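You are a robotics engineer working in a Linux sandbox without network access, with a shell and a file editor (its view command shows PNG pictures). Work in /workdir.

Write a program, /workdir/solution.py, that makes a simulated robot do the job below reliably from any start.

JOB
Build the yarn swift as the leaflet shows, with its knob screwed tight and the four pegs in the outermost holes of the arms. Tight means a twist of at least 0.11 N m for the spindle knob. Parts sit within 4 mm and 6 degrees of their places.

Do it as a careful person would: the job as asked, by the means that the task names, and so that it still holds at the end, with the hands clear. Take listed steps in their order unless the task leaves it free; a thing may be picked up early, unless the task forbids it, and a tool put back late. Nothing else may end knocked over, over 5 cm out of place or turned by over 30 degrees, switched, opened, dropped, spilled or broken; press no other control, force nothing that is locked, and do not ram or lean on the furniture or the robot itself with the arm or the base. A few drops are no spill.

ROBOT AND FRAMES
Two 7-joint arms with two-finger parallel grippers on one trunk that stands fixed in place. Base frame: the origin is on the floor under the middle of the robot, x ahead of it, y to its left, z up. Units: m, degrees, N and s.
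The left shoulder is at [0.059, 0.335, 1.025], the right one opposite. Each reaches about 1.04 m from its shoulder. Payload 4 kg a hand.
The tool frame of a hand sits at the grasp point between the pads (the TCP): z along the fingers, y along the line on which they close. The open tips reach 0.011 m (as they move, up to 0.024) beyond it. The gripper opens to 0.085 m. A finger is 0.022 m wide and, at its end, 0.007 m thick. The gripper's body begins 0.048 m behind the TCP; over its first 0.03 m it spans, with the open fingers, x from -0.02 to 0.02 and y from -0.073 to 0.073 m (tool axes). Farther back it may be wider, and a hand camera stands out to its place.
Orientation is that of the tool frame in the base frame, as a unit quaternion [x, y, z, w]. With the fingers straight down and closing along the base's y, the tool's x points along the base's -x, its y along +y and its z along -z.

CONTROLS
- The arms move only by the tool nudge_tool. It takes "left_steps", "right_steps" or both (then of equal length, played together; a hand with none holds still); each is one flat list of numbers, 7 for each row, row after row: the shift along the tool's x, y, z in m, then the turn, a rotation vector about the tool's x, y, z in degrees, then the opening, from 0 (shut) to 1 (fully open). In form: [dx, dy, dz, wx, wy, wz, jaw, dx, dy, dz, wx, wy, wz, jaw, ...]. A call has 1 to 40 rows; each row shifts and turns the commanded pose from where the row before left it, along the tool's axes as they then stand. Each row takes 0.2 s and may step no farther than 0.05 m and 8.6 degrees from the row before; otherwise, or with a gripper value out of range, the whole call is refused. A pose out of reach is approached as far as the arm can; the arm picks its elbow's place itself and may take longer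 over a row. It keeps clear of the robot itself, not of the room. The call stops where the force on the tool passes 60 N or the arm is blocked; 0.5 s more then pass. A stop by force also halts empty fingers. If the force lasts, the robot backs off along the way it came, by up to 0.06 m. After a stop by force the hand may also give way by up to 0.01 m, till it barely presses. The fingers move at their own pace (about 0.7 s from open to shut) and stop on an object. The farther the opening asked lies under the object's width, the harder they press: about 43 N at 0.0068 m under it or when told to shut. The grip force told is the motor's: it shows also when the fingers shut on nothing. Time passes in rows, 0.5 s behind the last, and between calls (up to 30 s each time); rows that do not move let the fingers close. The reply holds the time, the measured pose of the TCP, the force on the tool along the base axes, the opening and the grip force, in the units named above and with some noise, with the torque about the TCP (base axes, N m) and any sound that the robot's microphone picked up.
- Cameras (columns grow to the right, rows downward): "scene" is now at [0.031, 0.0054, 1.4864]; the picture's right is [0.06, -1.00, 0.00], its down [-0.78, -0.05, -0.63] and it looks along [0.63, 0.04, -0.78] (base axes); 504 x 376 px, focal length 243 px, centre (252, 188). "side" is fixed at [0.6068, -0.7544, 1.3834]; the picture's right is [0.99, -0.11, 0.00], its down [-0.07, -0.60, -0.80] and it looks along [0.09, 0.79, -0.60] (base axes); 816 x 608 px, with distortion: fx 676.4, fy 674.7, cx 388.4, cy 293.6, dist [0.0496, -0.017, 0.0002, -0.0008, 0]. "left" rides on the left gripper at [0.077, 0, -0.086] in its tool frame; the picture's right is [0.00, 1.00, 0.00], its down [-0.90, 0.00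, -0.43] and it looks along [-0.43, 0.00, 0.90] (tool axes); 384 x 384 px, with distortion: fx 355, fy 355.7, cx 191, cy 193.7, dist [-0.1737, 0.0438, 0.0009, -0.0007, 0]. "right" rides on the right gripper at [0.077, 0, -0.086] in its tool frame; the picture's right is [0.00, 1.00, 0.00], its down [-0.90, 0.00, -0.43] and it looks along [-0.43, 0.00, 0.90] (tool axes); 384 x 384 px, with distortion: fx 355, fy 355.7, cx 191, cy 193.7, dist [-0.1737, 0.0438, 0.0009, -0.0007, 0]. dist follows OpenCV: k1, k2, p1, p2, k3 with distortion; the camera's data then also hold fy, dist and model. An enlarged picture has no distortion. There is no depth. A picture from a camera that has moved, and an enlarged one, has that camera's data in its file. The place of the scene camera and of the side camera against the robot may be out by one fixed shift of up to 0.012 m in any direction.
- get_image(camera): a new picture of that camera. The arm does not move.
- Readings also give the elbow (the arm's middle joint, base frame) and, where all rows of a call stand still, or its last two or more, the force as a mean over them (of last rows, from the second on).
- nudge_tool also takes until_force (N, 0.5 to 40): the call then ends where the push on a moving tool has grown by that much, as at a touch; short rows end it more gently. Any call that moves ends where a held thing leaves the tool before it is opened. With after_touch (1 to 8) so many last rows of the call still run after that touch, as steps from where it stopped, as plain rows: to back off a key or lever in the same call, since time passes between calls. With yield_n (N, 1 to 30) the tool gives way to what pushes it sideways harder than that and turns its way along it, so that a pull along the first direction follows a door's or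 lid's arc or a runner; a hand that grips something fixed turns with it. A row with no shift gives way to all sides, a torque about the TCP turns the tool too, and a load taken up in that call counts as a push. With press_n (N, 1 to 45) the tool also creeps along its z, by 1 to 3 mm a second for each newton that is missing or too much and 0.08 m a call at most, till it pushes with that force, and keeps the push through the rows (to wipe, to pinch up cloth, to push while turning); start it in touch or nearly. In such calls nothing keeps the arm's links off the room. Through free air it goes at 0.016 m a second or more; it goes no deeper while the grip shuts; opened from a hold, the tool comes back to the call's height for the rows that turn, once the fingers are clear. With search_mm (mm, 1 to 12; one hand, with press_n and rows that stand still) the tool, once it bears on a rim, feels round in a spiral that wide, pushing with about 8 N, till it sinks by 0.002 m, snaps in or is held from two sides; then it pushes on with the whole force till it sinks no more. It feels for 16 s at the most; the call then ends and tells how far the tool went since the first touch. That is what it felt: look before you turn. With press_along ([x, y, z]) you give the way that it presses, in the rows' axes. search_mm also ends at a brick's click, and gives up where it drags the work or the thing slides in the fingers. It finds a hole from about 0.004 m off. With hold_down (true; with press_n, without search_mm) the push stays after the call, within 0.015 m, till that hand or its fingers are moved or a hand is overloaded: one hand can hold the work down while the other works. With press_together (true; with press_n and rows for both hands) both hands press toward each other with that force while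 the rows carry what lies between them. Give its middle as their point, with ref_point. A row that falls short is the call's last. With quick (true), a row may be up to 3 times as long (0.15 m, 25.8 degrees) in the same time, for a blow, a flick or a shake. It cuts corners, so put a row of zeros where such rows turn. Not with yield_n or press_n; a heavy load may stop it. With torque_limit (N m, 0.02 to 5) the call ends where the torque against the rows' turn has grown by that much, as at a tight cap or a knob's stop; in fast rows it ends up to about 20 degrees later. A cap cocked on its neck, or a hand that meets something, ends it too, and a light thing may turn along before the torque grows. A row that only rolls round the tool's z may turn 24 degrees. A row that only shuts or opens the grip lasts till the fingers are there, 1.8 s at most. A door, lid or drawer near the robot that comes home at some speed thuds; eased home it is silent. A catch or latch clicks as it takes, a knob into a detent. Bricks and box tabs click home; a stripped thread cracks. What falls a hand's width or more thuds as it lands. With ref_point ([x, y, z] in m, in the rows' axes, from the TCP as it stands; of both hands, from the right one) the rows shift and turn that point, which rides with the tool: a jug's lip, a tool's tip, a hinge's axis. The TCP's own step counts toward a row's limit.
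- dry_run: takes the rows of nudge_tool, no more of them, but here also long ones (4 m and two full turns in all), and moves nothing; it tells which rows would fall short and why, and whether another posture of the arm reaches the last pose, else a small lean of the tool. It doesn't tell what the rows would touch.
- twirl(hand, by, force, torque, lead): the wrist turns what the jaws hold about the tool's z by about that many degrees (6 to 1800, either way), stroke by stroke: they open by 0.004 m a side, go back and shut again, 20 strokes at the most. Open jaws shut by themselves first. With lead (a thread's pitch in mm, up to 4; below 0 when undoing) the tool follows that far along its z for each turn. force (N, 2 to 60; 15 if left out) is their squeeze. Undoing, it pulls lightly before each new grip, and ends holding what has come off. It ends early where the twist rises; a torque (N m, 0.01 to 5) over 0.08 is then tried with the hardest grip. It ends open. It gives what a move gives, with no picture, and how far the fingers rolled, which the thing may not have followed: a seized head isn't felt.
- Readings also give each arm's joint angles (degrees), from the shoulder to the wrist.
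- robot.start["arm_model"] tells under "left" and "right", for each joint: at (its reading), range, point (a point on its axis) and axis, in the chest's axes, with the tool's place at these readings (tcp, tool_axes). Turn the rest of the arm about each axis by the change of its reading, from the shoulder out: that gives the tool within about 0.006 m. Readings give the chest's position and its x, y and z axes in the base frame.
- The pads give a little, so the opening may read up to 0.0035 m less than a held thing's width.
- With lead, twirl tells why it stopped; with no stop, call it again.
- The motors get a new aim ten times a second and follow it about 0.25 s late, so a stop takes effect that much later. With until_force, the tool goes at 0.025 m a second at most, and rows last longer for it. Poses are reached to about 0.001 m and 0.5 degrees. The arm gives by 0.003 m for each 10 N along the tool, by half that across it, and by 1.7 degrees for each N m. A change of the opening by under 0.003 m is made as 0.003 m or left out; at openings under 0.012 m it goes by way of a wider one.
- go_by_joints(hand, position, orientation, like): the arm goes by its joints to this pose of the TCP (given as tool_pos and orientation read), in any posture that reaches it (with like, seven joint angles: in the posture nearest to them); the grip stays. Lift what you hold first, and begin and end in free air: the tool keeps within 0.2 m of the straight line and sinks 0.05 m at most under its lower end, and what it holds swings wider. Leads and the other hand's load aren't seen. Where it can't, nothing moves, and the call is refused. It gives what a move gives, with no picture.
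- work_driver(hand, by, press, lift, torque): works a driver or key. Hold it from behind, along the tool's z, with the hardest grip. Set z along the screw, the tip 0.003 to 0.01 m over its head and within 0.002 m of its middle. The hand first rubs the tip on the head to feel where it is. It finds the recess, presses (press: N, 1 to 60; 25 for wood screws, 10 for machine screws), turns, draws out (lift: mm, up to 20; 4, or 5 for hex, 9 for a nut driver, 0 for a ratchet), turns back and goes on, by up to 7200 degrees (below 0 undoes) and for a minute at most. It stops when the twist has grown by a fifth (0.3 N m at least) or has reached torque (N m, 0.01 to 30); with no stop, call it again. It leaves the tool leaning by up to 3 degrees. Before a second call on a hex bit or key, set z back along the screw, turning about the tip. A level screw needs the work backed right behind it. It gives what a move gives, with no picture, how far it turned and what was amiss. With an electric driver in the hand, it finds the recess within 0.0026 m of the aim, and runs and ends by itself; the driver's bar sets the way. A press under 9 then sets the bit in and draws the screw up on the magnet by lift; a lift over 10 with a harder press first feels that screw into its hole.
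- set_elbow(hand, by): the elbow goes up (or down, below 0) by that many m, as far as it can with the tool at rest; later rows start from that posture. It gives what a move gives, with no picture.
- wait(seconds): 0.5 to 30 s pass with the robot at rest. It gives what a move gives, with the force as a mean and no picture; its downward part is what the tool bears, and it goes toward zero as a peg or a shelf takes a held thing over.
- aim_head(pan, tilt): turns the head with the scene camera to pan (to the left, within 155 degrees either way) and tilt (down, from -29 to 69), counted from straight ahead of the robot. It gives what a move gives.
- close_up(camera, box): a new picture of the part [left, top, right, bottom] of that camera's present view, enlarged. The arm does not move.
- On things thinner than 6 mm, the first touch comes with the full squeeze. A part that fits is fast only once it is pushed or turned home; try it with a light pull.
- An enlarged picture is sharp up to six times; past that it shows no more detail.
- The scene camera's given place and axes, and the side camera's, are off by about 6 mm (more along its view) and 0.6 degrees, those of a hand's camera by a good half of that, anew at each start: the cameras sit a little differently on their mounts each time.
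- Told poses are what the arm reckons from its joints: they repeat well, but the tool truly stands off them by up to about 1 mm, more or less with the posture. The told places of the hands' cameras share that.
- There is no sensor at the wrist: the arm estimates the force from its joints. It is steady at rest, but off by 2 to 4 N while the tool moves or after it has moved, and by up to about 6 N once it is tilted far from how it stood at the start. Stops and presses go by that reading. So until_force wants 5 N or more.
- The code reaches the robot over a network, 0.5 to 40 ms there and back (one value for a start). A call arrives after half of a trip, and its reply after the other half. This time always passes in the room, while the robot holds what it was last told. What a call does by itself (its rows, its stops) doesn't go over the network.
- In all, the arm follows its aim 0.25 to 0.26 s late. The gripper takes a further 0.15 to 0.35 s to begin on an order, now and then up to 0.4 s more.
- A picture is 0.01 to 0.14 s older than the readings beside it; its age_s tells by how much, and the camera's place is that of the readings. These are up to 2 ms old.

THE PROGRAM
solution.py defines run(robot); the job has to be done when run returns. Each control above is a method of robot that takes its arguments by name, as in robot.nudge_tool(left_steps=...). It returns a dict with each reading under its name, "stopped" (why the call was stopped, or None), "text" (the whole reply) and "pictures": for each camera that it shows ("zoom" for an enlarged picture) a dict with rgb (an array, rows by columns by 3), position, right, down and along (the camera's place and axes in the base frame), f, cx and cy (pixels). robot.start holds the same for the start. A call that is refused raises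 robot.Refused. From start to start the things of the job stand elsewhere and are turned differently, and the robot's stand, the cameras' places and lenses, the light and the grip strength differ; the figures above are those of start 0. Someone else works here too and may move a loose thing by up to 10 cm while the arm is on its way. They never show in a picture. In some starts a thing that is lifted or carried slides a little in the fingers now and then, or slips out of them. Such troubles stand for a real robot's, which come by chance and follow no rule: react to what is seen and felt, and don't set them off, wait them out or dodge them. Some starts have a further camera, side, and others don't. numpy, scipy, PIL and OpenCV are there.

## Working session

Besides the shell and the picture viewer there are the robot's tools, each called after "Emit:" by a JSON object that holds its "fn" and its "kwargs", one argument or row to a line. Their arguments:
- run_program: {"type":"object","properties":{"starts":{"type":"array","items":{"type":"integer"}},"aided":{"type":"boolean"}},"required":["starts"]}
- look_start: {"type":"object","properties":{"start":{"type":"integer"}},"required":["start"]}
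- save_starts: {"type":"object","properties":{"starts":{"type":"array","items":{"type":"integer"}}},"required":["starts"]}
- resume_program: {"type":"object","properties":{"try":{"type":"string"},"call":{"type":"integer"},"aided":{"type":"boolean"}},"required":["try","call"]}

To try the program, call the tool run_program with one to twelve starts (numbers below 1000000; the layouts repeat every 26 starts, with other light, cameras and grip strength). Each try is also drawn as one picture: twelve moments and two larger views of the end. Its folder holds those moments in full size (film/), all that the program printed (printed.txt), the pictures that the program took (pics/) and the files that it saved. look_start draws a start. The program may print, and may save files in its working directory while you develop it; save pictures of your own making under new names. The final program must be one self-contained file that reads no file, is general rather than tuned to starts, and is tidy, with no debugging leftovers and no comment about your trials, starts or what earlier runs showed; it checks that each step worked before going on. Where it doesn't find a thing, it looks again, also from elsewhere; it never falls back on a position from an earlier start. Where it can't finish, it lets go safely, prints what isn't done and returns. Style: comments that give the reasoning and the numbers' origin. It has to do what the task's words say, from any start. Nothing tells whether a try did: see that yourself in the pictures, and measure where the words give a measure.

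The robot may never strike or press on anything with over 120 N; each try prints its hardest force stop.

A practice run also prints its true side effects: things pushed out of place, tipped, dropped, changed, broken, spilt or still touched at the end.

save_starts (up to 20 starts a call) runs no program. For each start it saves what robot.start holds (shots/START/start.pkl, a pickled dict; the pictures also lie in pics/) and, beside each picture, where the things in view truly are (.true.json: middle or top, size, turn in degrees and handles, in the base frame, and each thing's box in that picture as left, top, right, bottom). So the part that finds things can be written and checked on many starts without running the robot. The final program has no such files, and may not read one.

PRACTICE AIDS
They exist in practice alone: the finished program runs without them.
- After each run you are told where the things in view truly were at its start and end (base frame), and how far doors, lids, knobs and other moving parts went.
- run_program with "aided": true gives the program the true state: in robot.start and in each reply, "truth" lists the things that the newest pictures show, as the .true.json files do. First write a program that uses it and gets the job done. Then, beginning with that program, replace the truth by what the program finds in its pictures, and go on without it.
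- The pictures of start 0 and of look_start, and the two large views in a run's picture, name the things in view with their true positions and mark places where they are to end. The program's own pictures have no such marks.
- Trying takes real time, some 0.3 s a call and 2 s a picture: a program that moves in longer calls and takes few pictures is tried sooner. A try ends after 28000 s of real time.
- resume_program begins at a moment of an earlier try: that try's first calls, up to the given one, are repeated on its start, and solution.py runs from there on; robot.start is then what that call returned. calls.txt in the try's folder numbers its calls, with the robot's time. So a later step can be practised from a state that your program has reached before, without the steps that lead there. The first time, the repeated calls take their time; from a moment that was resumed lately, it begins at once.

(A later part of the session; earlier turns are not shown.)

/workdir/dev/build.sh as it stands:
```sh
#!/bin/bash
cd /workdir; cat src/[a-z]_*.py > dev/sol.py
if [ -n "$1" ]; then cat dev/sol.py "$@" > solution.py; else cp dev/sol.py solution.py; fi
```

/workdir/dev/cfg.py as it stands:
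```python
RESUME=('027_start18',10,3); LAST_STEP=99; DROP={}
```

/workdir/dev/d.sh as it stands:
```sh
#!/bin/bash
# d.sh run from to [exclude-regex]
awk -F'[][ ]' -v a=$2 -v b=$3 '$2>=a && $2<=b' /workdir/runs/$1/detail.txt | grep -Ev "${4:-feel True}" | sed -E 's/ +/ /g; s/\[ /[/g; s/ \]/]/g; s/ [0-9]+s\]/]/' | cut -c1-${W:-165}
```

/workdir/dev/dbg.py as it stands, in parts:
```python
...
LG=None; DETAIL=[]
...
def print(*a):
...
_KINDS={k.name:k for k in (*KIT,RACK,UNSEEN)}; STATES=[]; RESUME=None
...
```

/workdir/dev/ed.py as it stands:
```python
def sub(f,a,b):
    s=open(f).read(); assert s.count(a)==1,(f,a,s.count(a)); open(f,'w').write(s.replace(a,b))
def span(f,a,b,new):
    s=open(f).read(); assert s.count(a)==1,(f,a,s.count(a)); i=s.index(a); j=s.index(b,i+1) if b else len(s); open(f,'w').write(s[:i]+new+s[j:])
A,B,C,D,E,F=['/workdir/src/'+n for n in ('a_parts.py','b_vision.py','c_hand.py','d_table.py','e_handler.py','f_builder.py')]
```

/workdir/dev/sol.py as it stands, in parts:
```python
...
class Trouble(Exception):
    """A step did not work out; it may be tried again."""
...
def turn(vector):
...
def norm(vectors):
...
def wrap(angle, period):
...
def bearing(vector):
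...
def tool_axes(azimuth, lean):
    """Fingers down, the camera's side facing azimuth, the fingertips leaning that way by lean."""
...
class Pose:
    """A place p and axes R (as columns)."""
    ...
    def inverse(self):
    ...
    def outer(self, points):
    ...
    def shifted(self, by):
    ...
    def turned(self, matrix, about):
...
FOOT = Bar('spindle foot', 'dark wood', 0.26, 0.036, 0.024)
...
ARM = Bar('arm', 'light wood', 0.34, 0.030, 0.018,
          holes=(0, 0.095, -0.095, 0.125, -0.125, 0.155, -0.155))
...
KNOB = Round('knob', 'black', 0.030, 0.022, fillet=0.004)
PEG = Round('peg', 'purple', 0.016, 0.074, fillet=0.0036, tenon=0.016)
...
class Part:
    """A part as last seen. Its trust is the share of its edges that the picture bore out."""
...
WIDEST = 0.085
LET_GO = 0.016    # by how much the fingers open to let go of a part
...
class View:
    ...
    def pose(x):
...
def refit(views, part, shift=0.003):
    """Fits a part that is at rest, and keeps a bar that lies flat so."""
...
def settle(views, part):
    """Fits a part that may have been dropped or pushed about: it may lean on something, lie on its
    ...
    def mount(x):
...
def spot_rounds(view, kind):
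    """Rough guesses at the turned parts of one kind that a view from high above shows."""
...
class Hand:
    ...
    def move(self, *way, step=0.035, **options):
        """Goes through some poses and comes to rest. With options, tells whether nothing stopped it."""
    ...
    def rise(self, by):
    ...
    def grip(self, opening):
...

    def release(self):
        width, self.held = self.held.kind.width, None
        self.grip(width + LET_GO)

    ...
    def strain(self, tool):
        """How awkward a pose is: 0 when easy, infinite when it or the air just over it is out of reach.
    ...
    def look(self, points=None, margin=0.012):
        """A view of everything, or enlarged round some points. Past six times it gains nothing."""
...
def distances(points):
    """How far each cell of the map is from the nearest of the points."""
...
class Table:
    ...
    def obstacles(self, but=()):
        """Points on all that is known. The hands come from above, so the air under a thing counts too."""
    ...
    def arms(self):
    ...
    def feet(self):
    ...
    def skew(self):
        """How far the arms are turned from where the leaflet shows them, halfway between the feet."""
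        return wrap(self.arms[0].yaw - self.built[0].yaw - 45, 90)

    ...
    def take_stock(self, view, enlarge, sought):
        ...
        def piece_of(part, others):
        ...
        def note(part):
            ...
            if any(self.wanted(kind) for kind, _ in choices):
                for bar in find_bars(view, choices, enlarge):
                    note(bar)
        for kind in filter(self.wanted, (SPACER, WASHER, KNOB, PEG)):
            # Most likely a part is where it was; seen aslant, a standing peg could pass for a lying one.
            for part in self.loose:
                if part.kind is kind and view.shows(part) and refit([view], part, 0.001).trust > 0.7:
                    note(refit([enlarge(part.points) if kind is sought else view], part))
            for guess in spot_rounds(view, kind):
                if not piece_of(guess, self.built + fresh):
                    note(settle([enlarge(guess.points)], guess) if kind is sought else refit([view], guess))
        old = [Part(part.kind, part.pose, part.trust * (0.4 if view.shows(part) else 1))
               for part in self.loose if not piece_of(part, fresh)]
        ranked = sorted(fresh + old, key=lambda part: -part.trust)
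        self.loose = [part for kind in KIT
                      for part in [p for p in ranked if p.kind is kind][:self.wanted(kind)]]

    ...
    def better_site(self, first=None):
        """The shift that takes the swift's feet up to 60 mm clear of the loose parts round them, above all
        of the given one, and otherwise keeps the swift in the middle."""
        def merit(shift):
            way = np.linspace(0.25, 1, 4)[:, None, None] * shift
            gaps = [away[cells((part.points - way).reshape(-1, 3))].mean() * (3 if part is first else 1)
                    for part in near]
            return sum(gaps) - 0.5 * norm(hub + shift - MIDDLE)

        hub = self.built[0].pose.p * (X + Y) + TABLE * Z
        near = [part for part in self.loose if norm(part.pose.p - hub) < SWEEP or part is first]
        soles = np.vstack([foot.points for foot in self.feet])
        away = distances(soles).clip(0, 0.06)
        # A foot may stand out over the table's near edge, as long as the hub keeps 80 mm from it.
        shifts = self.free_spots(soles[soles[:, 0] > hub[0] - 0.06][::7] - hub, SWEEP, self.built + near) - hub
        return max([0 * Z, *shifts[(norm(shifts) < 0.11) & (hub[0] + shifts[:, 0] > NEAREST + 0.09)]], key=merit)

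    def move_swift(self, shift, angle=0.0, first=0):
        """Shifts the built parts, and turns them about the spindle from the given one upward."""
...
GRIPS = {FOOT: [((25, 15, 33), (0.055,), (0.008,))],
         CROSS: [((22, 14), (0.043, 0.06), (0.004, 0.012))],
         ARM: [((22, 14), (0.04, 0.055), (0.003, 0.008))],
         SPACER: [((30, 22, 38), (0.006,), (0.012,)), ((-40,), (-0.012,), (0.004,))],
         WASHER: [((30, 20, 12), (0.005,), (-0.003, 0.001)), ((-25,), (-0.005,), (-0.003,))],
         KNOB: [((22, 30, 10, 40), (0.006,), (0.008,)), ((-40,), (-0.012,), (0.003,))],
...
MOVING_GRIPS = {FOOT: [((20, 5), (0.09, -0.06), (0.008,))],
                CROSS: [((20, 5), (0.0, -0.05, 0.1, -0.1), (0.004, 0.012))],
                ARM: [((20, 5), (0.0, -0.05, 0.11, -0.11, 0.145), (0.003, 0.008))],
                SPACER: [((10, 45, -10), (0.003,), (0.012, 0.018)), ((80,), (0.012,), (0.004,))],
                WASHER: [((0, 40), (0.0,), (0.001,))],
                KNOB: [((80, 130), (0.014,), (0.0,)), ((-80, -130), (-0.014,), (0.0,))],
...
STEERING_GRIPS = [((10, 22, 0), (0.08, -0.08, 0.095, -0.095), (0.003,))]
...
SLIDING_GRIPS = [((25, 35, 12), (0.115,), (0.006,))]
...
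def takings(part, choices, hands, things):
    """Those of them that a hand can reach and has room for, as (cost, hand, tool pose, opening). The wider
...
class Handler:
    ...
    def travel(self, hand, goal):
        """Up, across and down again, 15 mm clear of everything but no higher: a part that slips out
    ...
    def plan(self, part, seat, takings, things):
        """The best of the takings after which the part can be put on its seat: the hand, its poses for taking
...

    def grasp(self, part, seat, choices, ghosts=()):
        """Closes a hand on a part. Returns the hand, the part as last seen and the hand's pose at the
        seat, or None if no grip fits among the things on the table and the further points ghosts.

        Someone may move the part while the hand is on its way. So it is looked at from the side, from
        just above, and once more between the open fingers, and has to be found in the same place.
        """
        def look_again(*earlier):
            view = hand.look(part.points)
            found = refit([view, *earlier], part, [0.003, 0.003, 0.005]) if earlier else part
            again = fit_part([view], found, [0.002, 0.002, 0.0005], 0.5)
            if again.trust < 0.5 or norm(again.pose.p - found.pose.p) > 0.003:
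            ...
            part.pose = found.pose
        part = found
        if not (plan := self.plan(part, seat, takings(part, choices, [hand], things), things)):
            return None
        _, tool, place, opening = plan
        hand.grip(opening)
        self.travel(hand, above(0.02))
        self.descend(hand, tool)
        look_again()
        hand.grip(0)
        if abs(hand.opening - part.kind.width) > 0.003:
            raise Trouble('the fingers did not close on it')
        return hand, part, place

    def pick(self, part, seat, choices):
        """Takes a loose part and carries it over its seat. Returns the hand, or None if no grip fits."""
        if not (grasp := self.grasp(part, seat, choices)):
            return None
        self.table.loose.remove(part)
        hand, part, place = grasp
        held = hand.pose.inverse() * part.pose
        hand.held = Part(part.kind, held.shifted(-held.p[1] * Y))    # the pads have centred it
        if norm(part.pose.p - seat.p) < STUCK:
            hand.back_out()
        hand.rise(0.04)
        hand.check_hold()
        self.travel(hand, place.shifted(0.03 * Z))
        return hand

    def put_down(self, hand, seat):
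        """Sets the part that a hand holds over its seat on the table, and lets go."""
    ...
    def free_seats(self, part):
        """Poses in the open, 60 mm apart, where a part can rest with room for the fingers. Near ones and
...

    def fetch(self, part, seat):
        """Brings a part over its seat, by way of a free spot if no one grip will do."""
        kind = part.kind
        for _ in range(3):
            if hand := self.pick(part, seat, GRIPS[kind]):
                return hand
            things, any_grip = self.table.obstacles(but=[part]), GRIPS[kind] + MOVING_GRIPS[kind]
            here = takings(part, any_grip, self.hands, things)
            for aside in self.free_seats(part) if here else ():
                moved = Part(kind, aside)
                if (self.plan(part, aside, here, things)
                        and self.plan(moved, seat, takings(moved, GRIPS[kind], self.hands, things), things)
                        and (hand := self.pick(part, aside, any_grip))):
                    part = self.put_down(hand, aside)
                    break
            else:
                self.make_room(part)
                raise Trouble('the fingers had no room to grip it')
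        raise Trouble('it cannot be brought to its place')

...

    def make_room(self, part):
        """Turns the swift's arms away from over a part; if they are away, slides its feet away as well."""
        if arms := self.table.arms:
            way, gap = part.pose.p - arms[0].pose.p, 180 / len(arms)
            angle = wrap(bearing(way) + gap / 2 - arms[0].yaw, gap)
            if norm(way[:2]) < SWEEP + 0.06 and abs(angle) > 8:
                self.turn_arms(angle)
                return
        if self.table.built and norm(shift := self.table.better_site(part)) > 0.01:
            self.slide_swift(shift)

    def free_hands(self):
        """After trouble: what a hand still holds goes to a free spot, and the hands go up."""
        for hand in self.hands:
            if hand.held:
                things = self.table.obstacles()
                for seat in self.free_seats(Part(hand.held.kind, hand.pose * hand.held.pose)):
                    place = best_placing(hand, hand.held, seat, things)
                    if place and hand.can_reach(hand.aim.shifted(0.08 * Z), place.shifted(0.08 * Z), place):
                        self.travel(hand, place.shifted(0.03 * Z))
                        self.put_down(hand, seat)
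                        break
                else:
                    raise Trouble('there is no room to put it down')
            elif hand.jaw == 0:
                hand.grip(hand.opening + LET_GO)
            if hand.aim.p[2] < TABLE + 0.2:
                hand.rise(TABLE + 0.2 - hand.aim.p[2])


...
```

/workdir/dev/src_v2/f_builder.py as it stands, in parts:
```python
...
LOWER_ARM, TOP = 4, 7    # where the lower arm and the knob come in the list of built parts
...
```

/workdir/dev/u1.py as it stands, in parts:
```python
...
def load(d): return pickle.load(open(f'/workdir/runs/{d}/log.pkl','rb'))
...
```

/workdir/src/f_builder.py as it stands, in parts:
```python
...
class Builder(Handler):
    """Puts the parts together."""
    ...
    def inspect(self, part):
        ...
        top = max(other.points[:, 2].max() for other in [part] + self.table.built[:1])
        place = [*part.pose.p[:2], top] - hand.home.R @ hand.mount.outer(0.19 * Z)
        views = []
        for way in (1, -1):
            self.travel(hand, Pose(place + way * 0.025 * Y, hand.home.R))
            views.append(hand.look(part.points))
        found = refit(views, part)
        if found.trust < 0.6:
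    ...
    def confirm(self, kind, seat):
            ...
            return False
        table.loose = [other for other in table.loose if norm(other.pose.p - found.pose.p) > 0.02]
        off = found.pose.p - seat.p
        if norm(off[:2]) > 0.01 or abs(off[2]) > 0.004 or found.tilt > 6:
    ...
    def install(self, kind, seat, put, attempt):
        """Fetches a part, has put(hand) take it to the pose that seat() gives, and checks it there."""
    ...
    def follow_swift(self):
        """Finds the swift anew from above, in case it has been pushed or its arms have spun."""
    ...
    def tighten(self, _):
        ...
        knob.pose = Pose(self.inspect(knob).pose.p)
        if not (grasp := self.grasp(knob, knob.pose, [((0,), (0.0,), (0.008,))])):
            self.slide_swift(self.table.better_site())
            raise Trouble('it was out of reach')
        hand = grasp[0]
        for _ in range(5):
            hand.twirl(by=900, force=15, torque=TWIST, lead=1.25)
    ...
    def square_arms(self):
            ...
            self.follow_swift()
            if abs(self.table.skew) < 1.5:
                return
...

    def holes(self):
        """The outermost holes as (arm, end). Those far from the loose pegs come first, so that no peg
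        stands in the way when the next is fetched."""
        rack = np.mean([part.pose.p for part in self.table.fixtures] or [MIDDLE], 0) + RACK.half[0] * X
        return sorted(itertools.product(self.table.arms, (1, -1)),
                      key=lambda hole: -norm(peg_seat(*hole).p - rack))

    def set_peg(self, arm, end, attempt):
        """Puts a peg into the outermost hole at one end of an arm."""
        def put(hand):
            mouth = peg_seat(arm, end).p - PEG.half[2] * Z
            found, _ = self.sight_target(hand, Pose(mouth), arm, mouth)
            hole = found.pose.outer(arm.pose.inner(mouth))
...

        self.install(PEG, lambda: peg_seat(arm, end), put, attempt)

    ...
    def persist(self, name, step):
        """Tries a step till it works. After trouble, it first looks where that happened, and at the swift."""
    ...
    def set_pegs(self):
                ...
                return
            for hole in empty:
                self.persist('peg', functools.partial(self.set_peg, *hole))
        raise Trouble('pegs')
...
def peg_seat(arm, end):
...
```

```bash
cd /workdir; cat > dev/calls.py <<'E'
from u1 import *
log=load(sys.argv[1])
for c in range(int(sys.argv[2]),int(sys.argv[3])+1):
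    n,kw,r=log[c]; h=kw.get('camera') or kw.get('hand') or next((k[:-6] for k in kw if k.endswith('_steps')),None)
    if n=='dry_run': continue
    if n=='close_up':
        t=r.get('truth'); t=t['things'] if isinstance(t,dict) else t or []
        print(c,'look',*[f"{np.int32(np.round(np.array(x['centre'])*1000)).tolist()}/{x['tilt']}/y{x['yaw']}" for x in t if any(a in x['name'] for a in sys.argv[4:])]); continue
    R=Rotation.from_quat(r[h+'_orientation']).as_matrix()
    print(c,n[:5],h,len(kw.get(h+'_steps',[]))//7,np.array(r[h+'_tool_pos'])*1000,'az %.1f lean %.1f roll %.1f'%(bearing(np.cross(Z,R[:,1])),np.degrees(np.arcsin(R[2,0])),np.degrees(np.arcsin(R[2,1]))),r[h+'_opening'],'F',r[h+'_force'],'M',r[h+'_moment'],(r.get('stopped') or '')[:40],[r[k] for k in r if 'sound' in k or 'heard' in k] or '')
E
cd dev; python3 calls.py 028_start18 300 316 peg "swift arm"; cd ..; python3 dev/show.py 028_start18 300:312
```

```text
300 go_by left 0 [570.8  30.8 883.1] az -22.0 lean 10.0 roll 0.3 0.0464 F [1.7, 0.2, -0.6] M [0.13, 0.31, -0.06]  
301 nudge left 8 [556.4  -5.3 862.9] az -22.0 lean 10.0 roll 0.3 0.0464 F [1.8, 1.4, 0.7] M [-0.18, 0.14, -0.1]  
302 look [632, -36, 809]/0/y67.0 [632, -36, 809]/180/y158.0 [566, -64, 748]/90/y-94.0 [671, -106, 748]/90/y178.0 [488, 22, 847]/0/y14.0 [220, 419, 8]/90/y8.0 [700, -295, 751]/0/y-90.0
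304 nudge left 1 [556.4  -5.4 863. ] az -22.0 lean 10.0 roll 0.3 0.0505 F [1.8, 1.3, 0.7] M [-0.16, 0.14, -0.11]  
305 nudge left 7 [558.6  -6.3 862.9] az -22.0 lean 10.0 roll 0.3 0.0505 F [0.5, 1.4, -0.5] M [-0.25, 0.17, 0.0]  
306 nudge left 11 [558.6  -6.1 827.7] az -22.0 lean 10.0 roll 0.3 0.0505 F [1.5, 0.1, 0.1] M [-0.03, 0.18, 0.03]  
307 look [632, -36, 809]/0/y67.0 [632, -36, 809]/180/y158.0 [566, -64, 748]/90/y-94.0 [671, -106, 748]/90/y178.0 [488, 22, 847]/0/y14.0 [220, 419, 8]/90/y8.0 [700, -295, 751]/0/y-90.0
308 nudge left 1 [559.   -5.5 827.9] az -22.0 lean 9.7 roll -0.0 0.03 F [1.5, 0.9, -1.7] M [-0.01, 0.14, 0.01]  ['thud']
309 nudge left 8 [555.2 -17.4 827.5] az -12.8 lean 9.9 roll 0.2 0.03 F [2.4, 2.4, -1.4] M [-0.08, 0.24, -0.07]  
310 nudge left 1 [555.2 -17.9 827.7] az -12.9 lean 9.9 roll 0.1 0.0464 F [2.6, 1.4, -1.5] M [-0.08, 0.29, -0.22]  
311 nudge left 5 [554.9 -18.1 878.3] az -12.9 lean 9.9 roll 0.1 0.0464 F [0.8, 1.2, -2.3] M [-0.3, 0.05, -0.11]  
312 nudge left 6 [554.5 -18.  940.1] az -12.8 lean 9.9 roll 0.2 0.0464 F [0.7, -0.4, -1.0] M [-0.02, 0.08, 0.05]  
313 nudge left 20 [ 579.7  399.9 1030.1] az -0.1 lean 25.0 roll 0.1 0.0464 F [0.8, 0.3, -2.6] M [-0.19, 0.05, -0.27]  
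314 nudge right 3 [ 579.7 -399.7 1030.1] az 0.0 lean 25.0 roll -0.1 0.0853 F [-0.1, -0.7, 1.5] M [0.25, 0.23, 0.17]  
315 go_by right 0 [ 579.7 -399.7 1030.1] az 0.0 lean 25.0 roll -0.1 0.0853 F [0.2, -0.6, 1.4] M [0.24, 0.28, 0.18]  
316 nudge right 17 [ 550.2  -18.1 1030.1] az 0.0 lean 25.0 roll -0.1 0.0853 F [-0.3, 0.1, 0.9] M [0.07, 0.09, 0.25]  
```

View /workdir/pics/m.png

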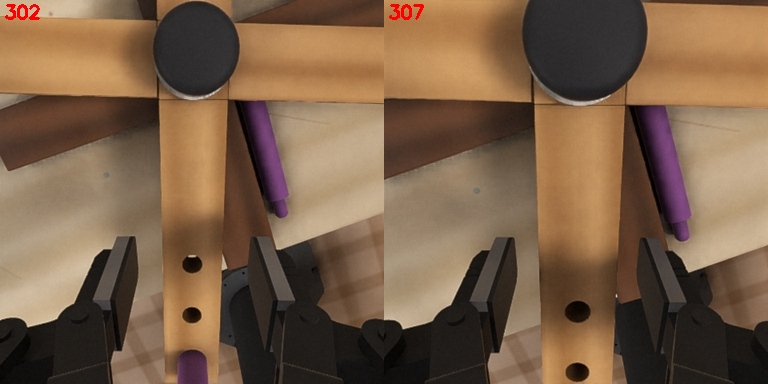

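```bash
cd /workdir; dev/d.sh 028_start18 676 915 "feel True|stock|dry:|swift spindle|q 0.00|confirm peg False" | cut -c1-150 | head -50; cd dev; python3 calls.py 028_start18 893 904 | grep -v look
```

```text
[676] turned arms 44.1
[676] ## peg: the fingers had no room to grip it
[694] ## fetch peg [539.6 -50.8 754.2] tilt 90.0 q 0.85 | err [7.6 1.2 -1.8] tilt 90 yaw 3
[694] plan peg [539.6 -50.8 754.2] tilt 90.0 q 0.85 | err [7.6 1.2 -1.8] tilt 90 None
[696] plan arm [596.4 25.3 809.6] tilt 0.0 q 1.00 yaw -148.2 | err [-0.6 0.3 0.6] tilt 0 yaw 120.0 ('right', 32, 10, 0.05, '->', 32, 10)
[705] plan arm [596.3 25.1 808.2] tilt 0.0 q 0.65 yaw -148.2 | err [-0.7 0.1 -0.8] tilt 0 yaw 120.0 ('right', 32, 10, 0.05, '->', 32, 10)
[713] turned arms -23.5
[713] ## peg: the fingers had no room to grip it
[731] ## fetch peg [539.5 -50.9 754.1] tilt 90.0 q 0.92 | err [7.5 1.1 -1.9] tilt 90 yaw 3
[731] plan peg [539.5 -50.9 754.1] tilt 90.0 q 0.92 | err [7.5 1.1 -1.9] tilt 90 None
[732] plan peg [539.5 -50.9 754.1] tilt 90.0 q 0.92 | err [7.5 1.1 -1.9] tilt 90 ('right', 3, 0, 0.029, '->', -90, 0)
[733] plan peg [545. -335. 747.9] tilt 90.0 q 1.00 | err [13. -283. -8.1] tilt 90 ('right', 90, 50, 0.036, '->', -75, -40)
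[734] plan peg [539.5 -50.9 754.1] tilt 90.0 q 0.92 | err [7.5 1.1 -1.9] tilt 90 ('right', 3, 0, 0.029, '->', -90, 0)
[742] plan peg [536.9 -51. 748.6] tilt 90.0 q 0.64 | err [4.9 1. -7.4] tilt 90 None
[743] plan peg [536.9 -51. 748.6] tilt 90.0 q 0.92 | err [4.9 1. -7.4] tilt 90 ('right', 3, 0, 0.029, '->', 90, 0)
[744] plan peg [545. -335. 747.9] tilt 90.0 q 1.00 | err [13. -283. -8.1] tilt 90 ('right', -90, 50, 0.036, '->', -75, -40)
[744] plan peg [536.9 -51. 748.6] tilt 90.0 q 0.92 | err [4.9 1. -7.4] tilt 90 None
[745] plan peg [536.9 -51. 748.6] tilt 90.0 q 0.92 | err [4.9 1. -7.4] tilt 90 ('right', 3, 0, 0.029, '->', -90, 0)
[746] plan peg [545. -400. 747.9] tilt 90.0 q 1.00 | err [13. -348. -8.1] tilt 90 ('right', 90, 50, 0.036, '->', -75, -40)
[746] plan peg [536.9 -51. 748.6] tilt 90.0 q 0.92 | err [4.9 1. -7.4] tilt 90 None
[747] plan peg [536.9 -51. 748.6] tilt 90.0 q 0.92 | err [4.9 1. -7.4] tilt 90 ('right', 3, 0, 0.029, '->', 90, 0)
[748] plan peg [545. -400. 747.9] tilt 90.0 q 1.00 | err [13. -348. -8.1] tilt 90 ('right', -90, 50, 0.036, '->', -75, -40)
[748] plan peg [536.9 -51. 748.6] tilt 90.0 q 0.92 | err [4.9 1. -7.4] tilt 90 None
[749] plan peg [536.9 -51. 748.6] tilt 90.0 q 0.92 | err [4.9 1. -7.4] tilt 90 ('right', 3, 0, 0.029, '->', -90, 0)
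[750] plan peg [635. -440. 747.9] tilt 90.0 q 1.00 | err [103. -388. -8.1] tilt 90 ('right', 90, 50, 0.036, '->', -75, -40)
[750] plan peg [536.9 -51. 748.6] tilt 90.0 q 0.92 | err [4.9 1. -7.4] tilt 90 None
[751] plan peg [536.9 -51. 748.6] tilt 90.0 q 0.92 | err [4.9 1. -7.4] tilt 90 ('right', 3, 0, 0.029, '->', -90, 0)
[752] plan peg [575. -455. 747.9] tilt 90.0 q 1.00 | err [43. -403. -8.1] tilt 90 ('right', 90, 50, 0.036, '->', -75, -40)
[752] plan peg [536.9 -51. 748.6] tilt 90.0 q 0.92 | err [4.9 1. -7.4] tilt 90 None
[753] plan peg [536.9 -51. 748.6] tilt 90.0 q 0.92 | err [4.9 1. -7.4] tilt 90 ('right', 3, 0, 0.029, '->', -90, 0)
[754] plan peg [536.9 -51. 748.6] tilt 90.0 q 0.92 | err [4.9 1. -7.4] tilt 90 ('right', 3, 0, 0.029, '->', 90, 0)
[755] plan peg [635. -440. 747.9] tilt 90.0 q 1.00 | err [103. -388. -8.1] tilt 90 ('right', -90, 50, 0.036, '->', -75, -40)
[755] plan peg [536.9 -51. 748.6] tilt 90.0 q 0.92 | err [4.9 1. -7.4] tilt 90 None
[756] plan peg [536.9 -51. 748.6] tilt 90.0 q 0.92 | err [4.9 1. -7.4] tilt 90 ('right', 3, 0, 0.029, '->', 90, 0)
[757] plan peg [575. -455. 747.9] tilt 90.0 q 1.00 | err [43. -403. -8.1] tilt 90 ('right', -90, 50, 0.036, '->', -75, -40)
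[757] plan peg [536.9 -51. 748.6] tilt 90.0 q 0.92 | err [4.9 1. -7.4] tilt 90 None
[758] plan peg [536.9 -51. 748.6] tilt 90.0 q 0.92 | err [4.9 1. -7.4] tilt 90 ('right', 3, 0, 0.029, '->', -90, 0)
[759] plan peg [536.9 -51. 748.6] tilt 90.0 q 0.92 | err [4.9 1. -7.4] tilt 90 ('right', 3, 0, 0.029, '->', 90, 0)
[760] plan peg [695. -440. 747.9] tilt 90.0 q 1.00 | err [163. -388. -8.1] tilt 90 ('right', -90, 50, 0.036, '->', -75, -40)
[760] plan peg [536.9 -51. 748.6] tilt 90.0 q 0.92 | err [4.9 1. -7.4] tilt 90 None
[763] plan peg [536.9 -51. 748.6] tilt 90.0 q 0.92 | err [4.9 1. -7.4] tilt 90 ('right', 3, 0, 0.029, '->', 90, 0)
[764] plan peg [755. -445. 747.9] tilt 90.0 q 1.00 | err [223. -393. -8.1] tilt 90 ('right', -90, 50, 0.036, '->', -75, -40)
[764] plan peg [536.9 -51. 748.6] tilt 90.0 q 0.92 | err [4.9 1. -7.4] tilt 90 None
[778] plan arm [596.3 25.1 809.6] tilt 0.0 q 1.00 yaw -172.1 | err [-0.7 0.1 0.6] tilt 0 yaw 99.0 ('right', 8, 10, 0.05, '->', 8, 10)
[783] plan arm [596.5 25.2 808.1] tilt 0.0 q 0.64 yaw -172.0 | err [-0.5 0.2 -0.9] tilt 0 yaw 99.0 ('right', 8, 10, 0.05, '->', 8, 10)
[791] turned arms 36.0
[792] plan spindle foot [596.5 25.2 752.6] tilt 0.0 q 1.00 yaw 88.9 | err [-0.5 0.2 0.6] tilt 0 yaw -91.0 ('right', 89, 25, 0.056, '->', 89, 25)
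[797] plan spindle foot [597.8 24.4 750.4] tilt 0.0 q 0.49 yaw 88.8 | err [-0.2 -0.6 -1.6] tilt 0 yaw -91.0 ('right', 89, 25, 0.056, '->', 89, 25)
[805] slid swift [103.75 -5.09 0.]
[805] ## peg: the fingers had no room to grip it
893 nudge right 1 [ 664.1   20.8 1030.2] az 0.0 lean 25.0 roll 0.0 0.0853 F [0.7, -1.3, 2.2] M [0.49, 0.52, 0.26]  
895 nudge right 3 [ 664.1   20.8 1030.1] az 0.0 lean 25.0 roll 0.0 0.0853 F [0.8, -1.2, 2.2] M [0.48, 0.53, 0.25]  
896 go_by right 0 [ 664.1   20.8 1030.1] az 0.0 lean 25.0 roll 0.0 0.0853 F [0.7, -1.2, 2.1] M [0.48, 0.5, 0.25]  
897 nudge right 12 [ 789.4   -8.5 1029.6] az 0.2 lean 25.3 roll -0.2 0.0853 F [-2.3, 1.1, 2.4] M [0.06, -0.09, 0.21]  
898 nudge right 3 [ 788.3   -7.7 1029.7] az 0.2 lean 25.3 roll -0.2 0.0853 F [0.0, -0.7, 0.5] M [0.24, 0.09, 0.2]  
899 go_by right 0 [ 788.8   -7.8 1030.3] az 0.2 lean 25.3 roll -0.2 0.0853 F [0.2, 1.1, 1.6] M [-0.06, 0.26, 0.03]  
900 nudge right 10 [ 662.5   20.7 1029.9] az 0.1 lean 25.1 roll -0.1 0.0853 F [1.0, -1.1, 1.0] M [0.37, 0.27, 0.22]  
901 nudge right 1 [ 662.5   20.7 1029.8] az 0.1 lean 25.1 roll -0.1 0.0853 F [1.1, -1.1, 1.1] M [0.37, 0.29, 0.22]  
903 nudge right 3 [ 662.5   20.7 1029.9] az 0.1 lean 25.1 roll -0.1 0.0853 F [1.2, -1.0, 0.9] M [0.35, 0.29, 0.21]  
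904 go_by right 0 [ 662.5   20.7 1029.9] az 0.1 lean 25.1 roll -0.1 0.0853 F [1.2, -1.1, 1.0] M [0.36, 0.3, 0.22]  
```

```bash
cd /workdir; PYTHONPATH=dev python3 - <<'E'
from ed import *
sub(D,"return wrap(self.arms[0].yaw - self.built[0].yaw - 45, 90)","return wrap(self.arms[0].yaw - self.built[0].yaw - 45, 180)")
sub(D,"""        away = distances(soles).clip(0, 0.06)
""","""        away = distances(soles).clip(0, 0.06)
        away[away == 0] = -0.5    # a foot would push the part along
""")
sub(D,"""            for guess in spot_rounds(view, kind):
                if not piece_of(guess, self.built + fresh):
                    note(settle([enlarge(guess.points)], guess) if kind is sought else refit([view], guess))
""","""            new = [settle([enlarge(guess.points)], guess) if kind is sought else refit([view], guess)
                   for guess in spot_rounds(view, kind) if not piece_of(guess, self.built + fresh)]
            for part in sorted(new, key=lambda part: -part.trust):
                note(part)
""")
sub(E,'''    def grasp(self, part, seat, choices, ghosts=()):
        """Closes a hand on a part. Returns the hand, the part as last seen and the hand's pose at the
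        seat, or None if no grip fits among the things on the table and the further points ghosts.
''','''    def straddle(self, part, seat, choices, ghosts=()):
        """Brings open fingers round a part. Returns the hand, the part as last seen and the hand's pose at
        the seat, or None if no grip fits among the things on the table and the further points ghosts.
''')
sub(E,"""        look_again()
        hand.grip(0)
        if abs(hand.opening - part.kind.width) > 0.003:
            raise Trouble('the fingers did not close on it')
        return hand, part, place
""","""        look_again()
        return hand, part, place
""")
sub(E,"""        if not (grasp := self.grasp(part, seat, choices)):
            return None
        self.table.loose.remove(part)
        hand, part, place = grasp
        held = hand.pose.inverse() * part.pose
""","""        if not (ready := self.straddle(part, seat, choices)):
            return None
        hand, found, place = ready
        hand.clamp(part.kind)
        self.table.loose.remove(part)
        held = hand.pose.inverse() * found.pose
""")
sub(C,"""    def release(self):""","""    def clamp(self, kind, opening=0.0):
        self.grip(opening)
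        if abs(self.opening - kind.width) > 0.003:
            raise Trouble('the fingers did not close on it')

    def release(self):""")
span(E,"    def fetch(self","    def make_room",'''    def stopover(self, part, seat):
        """A free seat that some grip can take a part to, and from which it can go on to its own."""
        kind, things = part.kind, self.table.obstacles(but=[part])
        if here := takings(part, GRIPS[kind] + MOVING_GRIPS[kind], self.hands, things):
            for aside in self.free_seats(part):
                moved = Part(kind, aside)
                if (self.plan(part, aside, here, things)
                        and self.plan(moved, seat, takings(moved, GRIPS[kind], self.hands, things), things)):
                    return aside
        return None

    def fetch(self, part, seat):
        """Brings a part over its seat, by way of a free spot if no one grip will do."""
        kind = part.kind
        for _ in range(4):
            if hand := self.pick(part, seat, GRIPS[kind]):
                return hand
            if not (aside := self.stopover(part, seat)):
                self.make_room(part)
                raise Trouble('the fingers had no room to grip it')
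            if hand := self.pick(part, aside, GRIPS[kind] + MOVING_GRIPS[kind]):
                part = self.put_down(hand, aside)
        raise Trouble('it cannot be brought to its place')

    def turn_arms(self, angle):
        """Turns the swift's arms, which spin freely, by up to 90 degrees. The arm that points most toward
        the robot keeps the wrist in the middle of its range. It is led loosely between the fingers, since
        the jerk of a squeeze can throw the pegs out."""
        centre = self.table.built[0].pose.p
        for arm in sorted(self.table.arms, key=lambda arm: abs(wrap(arm.yaw + angle / 2, 180))):
            if ready := self.straddle(arm, arm.pose, STEERING_GRIPS):
                hand, found, _ = ready
                hand.grip(ARM.width + 0.004)
                begin, hub = hand.aim, centre + (found.pose.p - centre) * (X + Y)
                self.table.move_swift(hub - centre, angle, LOWER_ARM)
                hand.move(*[begin.turned(turn(share * Z), hub)
                            for share in np.linspace(0, angle, int(abs(angle) / 2) + 2)])
                hand.grip(ARM.width + LET_GO)
                hand.rise(0.05)
                return
        raise Trouble('the fingers have no room to turn the arms')

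    def slide_swift(self, shift):
        """Slides the swift over the table by the end of a foot, with the arms standing between the feet."""
        table = self.table
        if table.arms and abs(skew := wrap(table.skew, 90)) > 10:
            self.turn_arms(-skew)
        passing = [table.obstacles(but=table.built) - share * shift for share in (0.5, 1)]
        for foot in table.feet:
            if ready := self.straddle(foot, foot.pose, SLIDING_GRIPS, passing):
                hand = ready[0]
                hand.clamp(FOOT, FOOT.width - 0.002)    # the lightest grip
                table.move_swift(shift)
                hand.move(hand.aim.shifted(shift), step=0.004)
                hand.grip(FOOT.width + LET_GO)
                hand.rise(0.05)
                return
        raise Trouble('the fingers have no room to slide the swift')

''')
sub(E,"""            elif hand.jaw == 0:
                hand.grip(hand.opening + LET_GO)
""","""            else:
                hand.grip(hand.opening + LET_GO)
""") if 0 else None
sub(E,"elif hand.jaw == 0:","elif hand.jaw * WIDEST < hand.opening - 0.001:    # it is squeezing something")
sub(F,"if not (grasp := self.grasp(knob,","if not (ready := self.straddle(knob,")
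sub(F,"""        hand = grasp[0]
""","""        hand = ready[0]
        hand.clamp(KNOB)
""")
sub(F,"if norm(other.pose.p - found.pose.p) > 0.02]\n        off","if norm((other.pose.p - found.pose.p)[:2]) > 0.02]\n        off")
sub(F,"""        place = [*part.pose.p[:2], top] - hand.home.R @ hand.mount.outer(0.19 * Z)
        views = []
        for way in (1, -1):
            self.travel(hand, Pose(place + way * 0.025 * Y, hand.home.R))
""","""        for lean in (25, 33, 41, 49):    # straight down if the hand reaches that far
            axes = tool_axes(0, lean)
            place = Pose([*part.pose.p[:2], top] - axes @ hand.mount.outer(0.19 * Z), axes)
            if hand.strain(place.shifted(0.02 * X)) < np.inf:
                break
        views = []
        for way in (1, -1):
            self.travel(hand, place.shifted(way * 0.025 * Y))
""")
sub(F,"if abs(self.table.skew) < 1.5:","if abs(self.table.skew) < 2.5:")
span(F,"    def holes(self","    def set_peg(self",'''    def holes(self):
        return itertools.product(self.table.arms, (1, -1))

    def way_round(self, arm, end):
        """How far the arms have to turn to bring a hole to the far corner on the side of the pegs' rack.
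        There a peg is carried only a short way, and neither over the swift nor near the table's edge."""
        foot = self.table.built[0]
        side = 1 if any(rack.pose.p[1] > foot.pose.p[1] for rack in self.table.fixtures) else -1
        angle = wrap(foot.yaw, 90) + 45 * side - bearing(peg_seat(arm, end).p - foot.pose.p)
        return wrap(angle + 90 * side, 360) - 90 * side

''')
sub(F,"""        self.install(PEG, lambda""","""        if not attempt:    # after trouble, the arms stay as they suit the search for the peg
            for _ in range(3):
                if abs(angle := self.way_round(arm, end)) > 10:
                    self.turn_arms(np.clip(angle, -95, 95))
                    self.follow_swift()
        self.install(PEG, lambda""")
sub(F,"""            for hole in empty:
                self.persist""","""            while empty:
                empty.remove(hole := min(empty, key=lambda hole: abs(self.way_round(*hole))))
                self.persist""")
E
grep -n "def set_pegs" -A12 src/f_builder.py
cat > dev/x4.py <<'E'
def build(b):
    _persist_ = b.persist
    _count[0]=0; b.persist('x',lambda a:None) if 0 else None
    run_,first=RESUME[:2]
    st=_pk.load(open(f'/workdir/runs/{run_}/states.pkl','rb'))[-1][2]
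    for h,(p,R,w,j) in zip(b.hands,st['hands']): h.mount,h.white,h.jaw=Pose(p,R),w,j
    for n,ps in st['lists'].items(): setattr(b.table,n,[Part(_KINDS[k_],Pose(p,R),t) for k_,p,R,t in ps])
    b.table.bare=st['bare']
    def pegs():
        b.follow_swift(); return [round(t['centre'][2]*1000) for t in LG.truth if t['name']=='yarn peg']
    for a in ACTS:
        try:
            b.turn_arms(a) if np.ndim(a)==0 else b.slide_swift(np.array([*a,0])/1000)
        except Trouble as t: print(t); b.free_hands()
        z=pegs(); _print(a,z,'skew %.1f'%b.table.skew,end=' | ')
ACTS=[90,90,90,90,-90,-90,(40,40),(-40,-40),20,-20,(-30,30),(30,-30),90,90,(50,0),(-50,0),90,90]
Builder.build=build
E
grep ">>>>" runs/024_start18/detail.txt | tail -2
```

```text
307:    def set_pegs(self):
308-        for _ in range(4):
309-            if not (empty := self.persist('last look', self.empty_holes)):
310-                return
311-            while empty:
312-                empty.remove(hole := min(empty, key=lambda hole: abs(self.way_round(*hole))))
313-                self.persist('peg', functools.partial(self.set_peg, *hole))
314-        raise Trouble('pegs')
315-
316-    def build(self):
317-        self.persist('first look', lambda _: self.get_ready())
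318-        self.persist(FOOT.name, self.set_foot)
319-        for layer in STACK:
[711 1064s] >>>> step 14 peg resume at 709
[755 1113s] >>>> step 15 last look resume at 753
```

```bash
cd /workdir; PYTHONPATH=dev python3 - <<'E'
from ed import *
sub(F,"        return wrap(angle + 90 * side, 360) - 90 * side\n","        return wrap(angle + 135 * side, 360) - 135 * side    # filled holes go off along the far side\n")
sub(F,"            for _ in range(3):\n                if abs(angle := self.way_round","            for _ in range(4):\n                if abs(angle := self.way_round")
E
echo "RESUME=('024_start18',15)" > dev/cfg.py; dev/build.sh dev/dbg.py dev/cfg.py dev/x4.py
```

```text
(no output)
```

Emit:
{"fn": "resume_program", "kwargs": {
  "try": "024_start18",
  "call": 753,
  "aided": true
}}

```text
start 18: the program ran to its end; ended at 1786 s after 421 calls; force stops 0; side effects: ys peg1 on the floor; ys peg2 on the floor; picture: runs/029_start18/film.png
truly, at the start (base frame, m): spindle foot middle [0.712, 0.071, 0.789], turned -179.0 degrees; cross foot middle [0.713, 0.227, 0.758], turned -178.0 degrees; spindle spacer middle [0.566, -0.342, 0.759], turned -78.0 degrees; nylon washer middle [0.735, -0.335, 0.757], turned -90.0 degrees; nylon washer middle [0.795, -0.335, 0.757], turned -90.0 degrees; swift arm middle [0.705, 0.3, 0.755], turned 0.0 degrees; swift arm middle [0.705, 0.366, 0.755], turned 0.0 degrees; yarn peg middle [0.615, -0.255, 0.792], turned -90.0 degrees; yarn peg middle [0.672, -0.255, 0.792], turned -90.0 degrees; yarn peg middle [0.729, -0.255, 0.792], turned -90.0 degrees; yarn peg middle [0.786, -0.255, 0.792], turned -90.0 degrees; spindle knob middle [0.684, -0.343, 0.757], turned 73.0 degrees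; arm board middle [0.705, 0.3, 0.743], turned -90.0 degrees
truly, at the end (base frame, m): spindle foot middle [0.631, -0.033, 0.789], turned -93.0 degrees; cross foot middle [0.631, -0.032, 0.752], turned 177.0 degrees; spindle spacer middle [0.631, -0.032, 0.779], turned -48.0 degrees; nylon washer middle [0.631, -0.033, 0.821], turned 45.0 degrees; swift arm middle [0.632, -0.033, 0.809], turned 120.0 degrees; swift arm middle [0.632, -0.033, 0.809], turned -149.0 degrees; yarn peg middle [0.462, 0.055, 0.008], turned 35.0 degrees; yarn peg middle [0.404, -0.312, 0.008], turned 0.0 degrees; yarn peg middle [0.72, 0.066, 0.748], turned 167.0 degrees; yarn peg middle [0.788, -0.198, 0.748], turned 70.0 degrees; spindle knob middle [0.631, -0.033, 0.836], turned 73.0 degrees; arm board middle [0.705, 0.3, 0.743], turned -90.0 degrees; peg board middle [0.7, -0.295, 0.751], turned -90.0 degrees
[19] sound thud, thud
90 [8, 849, 854, 748] skew 88.5 | [47] sound thud
90 [8, 8, 748, 748] skew -3.7 | 90 [8, 8, 748, 748] skew 86.5 | 90 [8, 8, 748, 748] skew -8.7 | -90 [8, 8, 748, 748] skew 87.5 | -90 [8, 8, 748, 748] skew -0.8 | (40, 40) [8, 8, 748, 748] skew 0.2 | (-40, -40) [8, 8, 748, 748] skew 0.4 | 20 [8, 8, 748, 748] skew 19.0 | -20 [8, 8, 748, 748] skew 0.7 | (-30, 30) [8, 8, 748, 748] skew 0.9 | (30, -30) [8, 8, 748, 748] skew 0.7 | 90 [8, 8, 748, 748] skew -89.9 | 90 [8, 8, 748, 748] skew -5.7 | (50, 0) [8, 8, 748, 748] skew -6.2 | (-50, 0) [8, 8, 748, 748] skew -5.6 | 90 [8, 8, 748, 748] skew 82.5 | 90 [8, 8, 748, 748] skew -11.8 | [420] The swift is built.
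calls 422 clock 1785.9 cpu 23
```

```bash
cd /workdir/dev; python3 calls.py 029_start18 8 50 peg "swift arm" | cut -c1-260
```

```text
8 look [634, -29, 809]/0/y-46.0 [634, -29, 809]/180/y43.0 [526, 82, 848]/0/y-110.0 [746, 77, 848]/0/y-75.0 [521, -136, 848]/0/y-90.0 [742, -141, 848]/0/y-90.0 [700, -295, 751]/0/y-90.0
9 nudge left 3 [548.   -0.  882.8] az -45.8 lean 9.9 roll -0.1 0.0464 F [0.6, -0.4, -1.2] M [0.08, 0.24, -0.08]  
10 go_by left 0 [548.   -0.  882.7] az -45.8 lean 9.9 roll -0.1 0.0464 F [0.6, -0.4, -1.2] M [0.07, 0.23, -0.07]  
11 nudge left 8 [576.8  28.  863.3] az -45.8 lean 9.9 roll -0.1 0.0464 F [1.6, 0.4, 0.5] M [-0.08, 0.32, -0.17]  
12 look [634, -29, 809]/0/y-46.0 [634, -29, 809]/180/y43.0 [526, 82, 848]/0/y-110.0 [746, 77, 848]/0/y-75.0 [521, -136, 848]/0/y-90.0 [742, -141, 848]/0/y-90.0 [700, -295, 751]/0/y-90.0
14 nudge left 1 [576.9  27.9 863.4] az -45.8 lean 9.9 roll -0.1 0.0505 F [1.6, 0.4, 0.5] M [-0.07, 0.32, -0.18]  
15 nudge left 7 [577.9  28.1 863.2] az -45.8 lean 9.9 roll -0.1 0.0505 F [1.1, 0.9, 1.4] M [-0.13, 0.46, -0.11]  
16 nudge left 11 [578.2  27.7 828.1] az -45.8 lean 9.9 roll -0.1 0.0505 F [0.3, 1.6, -1.7] M [-0.36, -0.08, 0.07]  
17 look [634, -29, 809]/0/y-46.0 [634, -29, 809]/180/y43.0 [526, 82, 848]/0/y-110.0 [746, 77, 848]/0/y-75.0 [521, -136, 848]/0/y-90.0 [742, -141, 848]/0/y-90.0 [700, -295, 751]/0/y-90.0
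18 nudge left 1 [578.2  27.7 828.2] az -45.8 lean 9.9 roll -0.1 0.0343 F [0.3, 1.6, -1.8] M [-0.36, -0.11, 0.07]  
19 nudge left 40 [565.2 -70.4 827.9] az 30.4 lean 9.9 roll 0.2 0.0343 F [1.2, 0.1, -2.3] M [0.09, 0.12, 0.04]  ['thud, thud']
20 nudge left 9 [575.7 -85.1 827.6] az 44.1 lean 10.0 roll -0.0 0.0343 F [0.9, 0.8, -0.4] M [-0.11, 0.12, 0.0]  
21 nudge left 1 [575.7 -85.1 827.6] az 44.1 lean 10.0 roll -0.0 0.0464 F [0.9, 0.9, -0.4] M [-0.11, 0.15, 0.0]  
22 nudge left 5 [576.1 -84.5 878. ] az 44.1 lean 10.0 roll 0.1 0.0464 F [0.3, 0.7, -0.9] M [0.0, -0.09, -0.24]  
23 nudge left 7 [ 576.2  -84.5 1030.2] az 44.1 lean 10.0 roll 0.1 0.0464 F [1.2, 1.1, -1.8] M [-0.14, 0.18, -0.08]  
24 go_by left 0 [ 576.1  -84.7 1029.5] az 44.1 lean 10.0 roll -0.0 0.0464 F [1.1, 1.0, -1.8] M [-0.14, 0.17, -0.09]  
25 nudge left 20 [ 579.4  400.2 1029.9] az 0.1 lean 25.0 roll 0.0 0.0464 F [2.6, 0.8, -0.4] M [-0.23, 0.27, -0.02]  
26 nudge right 3 [ 579.7 -399.7 1030.2] az 0.1 lean 25.0 roll 0.0 0.0316 F [0.3, -0.4, 1.3] M [0.31, 0.39, 0.3]  
27 go_by right 0 [ 579.7 -399.7 1030.2] az 0.1 lean 25.0 roll 0.0 0.0316 F [0.1, -0.5, 1.4] M [0.32, 0.36, 0.3]  
28 nudge right 17 [ 599.6  -28.8 1030. ] az 0.1 lean 25.0 roll 0.0 0.0316 F [-0.3, -1.0, -0.3] M [0.39, 0.12, 0.12]  
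29 nudge right 1 [ 599.6  -28.7 1030.1] az 0.1 lean 25.0 roll 0.0 0.0853 F [-0.2, -0.9, -0.2] M [0.38, 0.13, 0.12]  
30 look [635, -29, 809]/0/y42.0 [635, -29, 809]/180/y131.0 [462, 55, 8]/90/y35.0 [534, 88, 849]/0/y-4.0 [749, -152, 854]/20/y-35.0 [788, -198, 748]/90/y70.0 [700, -295, 751]/0/y-90.0
33 nudge right 3 [ 599.6  -28.7 1030.1] az 0.1 lean 25.0 roll 0.0 0.0853 F [-0.3, -0.7, -0.2] M [0.36, 0.12, 0.11]  
34 go_by right 0 [ 599.6  -28.8 1030.1] az 0.1 lean 25.0 roll 0.0 0.0853 F [-0.3, -0.7, -0.3] M [0.36, 0.12, 0.1]  
35 nudge right 18 [549.5   4.4 883. ] az -47.7 lean 10.0 roll -0.0 0.0853 F [0.2, -0.3, 1.1] M [0.37, 0.19, 0.25]  
36 look [635, -29, 809]/0/y42.0 [635, -29, 809]/180/y131.0 [462, 55, 8]/90/y35.0 [534, 88, 849]/0/y-4.0 [749, -152, 854]/20/y-35.0 [788, -198, 748]/90/y70.0 [700, -295, 751]/0/y-90.0
37 nudge right 3 [549.6   4.4 883.3] az -47.7 lean 10.0 roll -0.0 0.0853 F [0.1, -0.2, 1.3] M [0.35, 0.17, 0.25]  
38 go_by right 0 [549.6   4.3 883.2] az -47.7 lean 10.0 roll -0.0 0.0853 F [0.2, -0.2, 1.1] M [0.36, 0.18, 0.25]  
39 nudge right 8 [580.3  30.6 862.9] az -47.7 lean 10.0 roll 0.1 0.0853 F [1.8, 0.8, -0.6] M [0.29, 0.54, 0.17]  
40 look [635, -29, 809]/0/y42.0 [635, -29, 809]/180/y131.0 [462, 55, 8]/90/y35.0 [534, 88, 849]/0/y-4.0 [749, -152, 854]/20/y-35.0 [788, -198, 748]/90/y70.0 [700, -295, 751]/0/y-90.0
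42 nudge right 1 [580.3  30.6 863. ] az -47.7 lean 10.0 roll -0.0 0.0505 F [1.8, 1.0, -0.8] M [0.26, 0.54, 0.16]  
43 nudge right 7 [582.7  31.7 863.2] az -49.1 lean 10.0 roll -0.0 0.0505 F [2.0, -0.7, 0.7] M [0.4, 0.48, 0.21]  
44 nudge right 11 [583.   31.7 827.8] az -49.1 lean 10.0 roll -0.0 0.0505 F [1.8, -0.5, 0.1] M [0.35, 0.61, 0.21]  
45 look [635, -29, 809]/0/y42.0 [635, -29, 809]/180/y131.0 [462, 55, 8]/90/y35.0 [534, 88, 849]/0/y-4.0 [749, -152, 854]/20/y-35.0 [788, -198, 748]/90/y70.0 [700, -295, 751]/0/y-90.0
46 nudge right 1 [583.   31.8 827.8] az -49.1 lean 10.0 roll -0.0 0.0343 F [1.7, -0.5, 0.2] M [0.34, 0.6, 0.21]  
47 nudge right 40 [563.8 -64.  828.3] az 27.0 lean 9.9 roll 0.1 0.0343 F [0.8, 2.3, -2.0] M [-0.18, 0.22, 0.15]  ['thud']
48 nudge right 9 [575.  -80.  828.3] az 40.5 lean 10.2 roll -0.0 0.0343 F [1.4, 1.1, -0.7] M [-0.09, 0.4, 0.22]  
49 nudge right 1 [575.  -80.  828.3] az 40.5 lean 10.2 roll -0.0 0.0464 F [1.4, 1.2, -0.7] M [-0.11, 0.41, 0.21]  
50 nudge right 5 [575.3 -79.7 877.9] az 40.5 lean 10.2 roll -0.0 0.0464 F [0.6, -1.0, -0.3] M [0.41, 0.4, 0.14]  
```

```bash
cd /workdir; cat > dev/x5.py <<'E'
def build(b):
    run_,first=RESUME[:2]
    st=_pk.load(open(f'/workdir/runs/{run_}/states.pkl','rb'))[-1][2]
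    for h,(p,R,w,j) in zip(b.hands,st['hands']): h.mount,h.white,h.jaw=Pose(p,R),w,j
    for n,ps in st['lists'].items(): setattr(b.table,n,[Part(_KINDS[k_],Pose(p,R),t) for k_,p,R,t in ps])
    b.table.bare=st['bare']; T=b.table
    def pegs(h):
        h.look(h.pose.p); z=[round(t['centre'][2]*1000) for t in LG.truth if t['name']=='yarn peg']; _print(*z,end=' | ')
        if min(z)<840: raise SystemExit
    def lead(h,angle,hub):
        begin=h.aim; h.move(*[begin.turned(turn(s*Z),hub) for s in np.linspace(0,angle,int(abs(angle)/1.5)+2)]); T.move_swift(0*Z,angle,LOWER_ARM)
    peg=min([p for p in T.built if p.kind is PEG],key=lambda p:p.pose.p[0]+.1*p.pose.p[1])
    h,found,_=b.straddle(peg,peg.pose,GRIPS[PEG]); hub=T.built[0].pose.p
    _print('squeeze peg',end=' ')
    for i in range(16):
        h.clamp(PEG); lead(h,[-25,-20,20,25][i%4],hub); h.grip(.032)
        if i%2: pegs(h)
    h.rise(.05); _print('\nfoot',end=' ')
    h,_,_=b.straddle(T.built[0],T.built[0].pose,SLIDING_GRIPS)
    for i in range(16):
        h.clamp(FOOT,.034); h.move(h.aim.shifted(np.array([[1,1,0],[-1,0,0],[1,-1,0],[-1,0,0]][i%4])*.015),step=.004); h.grip(.052)
        if i%2: pegs(h)
    h.rise(.05); b.follow_swift(); _print('\narm lean 0',end=' ')
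    arm=T.arms[0]; h,_,_=b.straddle(arm,arm.pose,[((0,),(0.08,-.08),(0.003,))])
    for i in range(16):
        h.clamp(ARM); lead(h,[5,-5][i%2],T.built[0].pose.p); h.grip(.046)
        if i%2: pegs(h)
Builder.build=build
_run3=run
def run(robot):
    try: _run3(robot)
    except SystemExit: pass
E
dev/build.sh dev/dbg.py dev/cfg.py dev/x5.py
```

```text
(no output)
```

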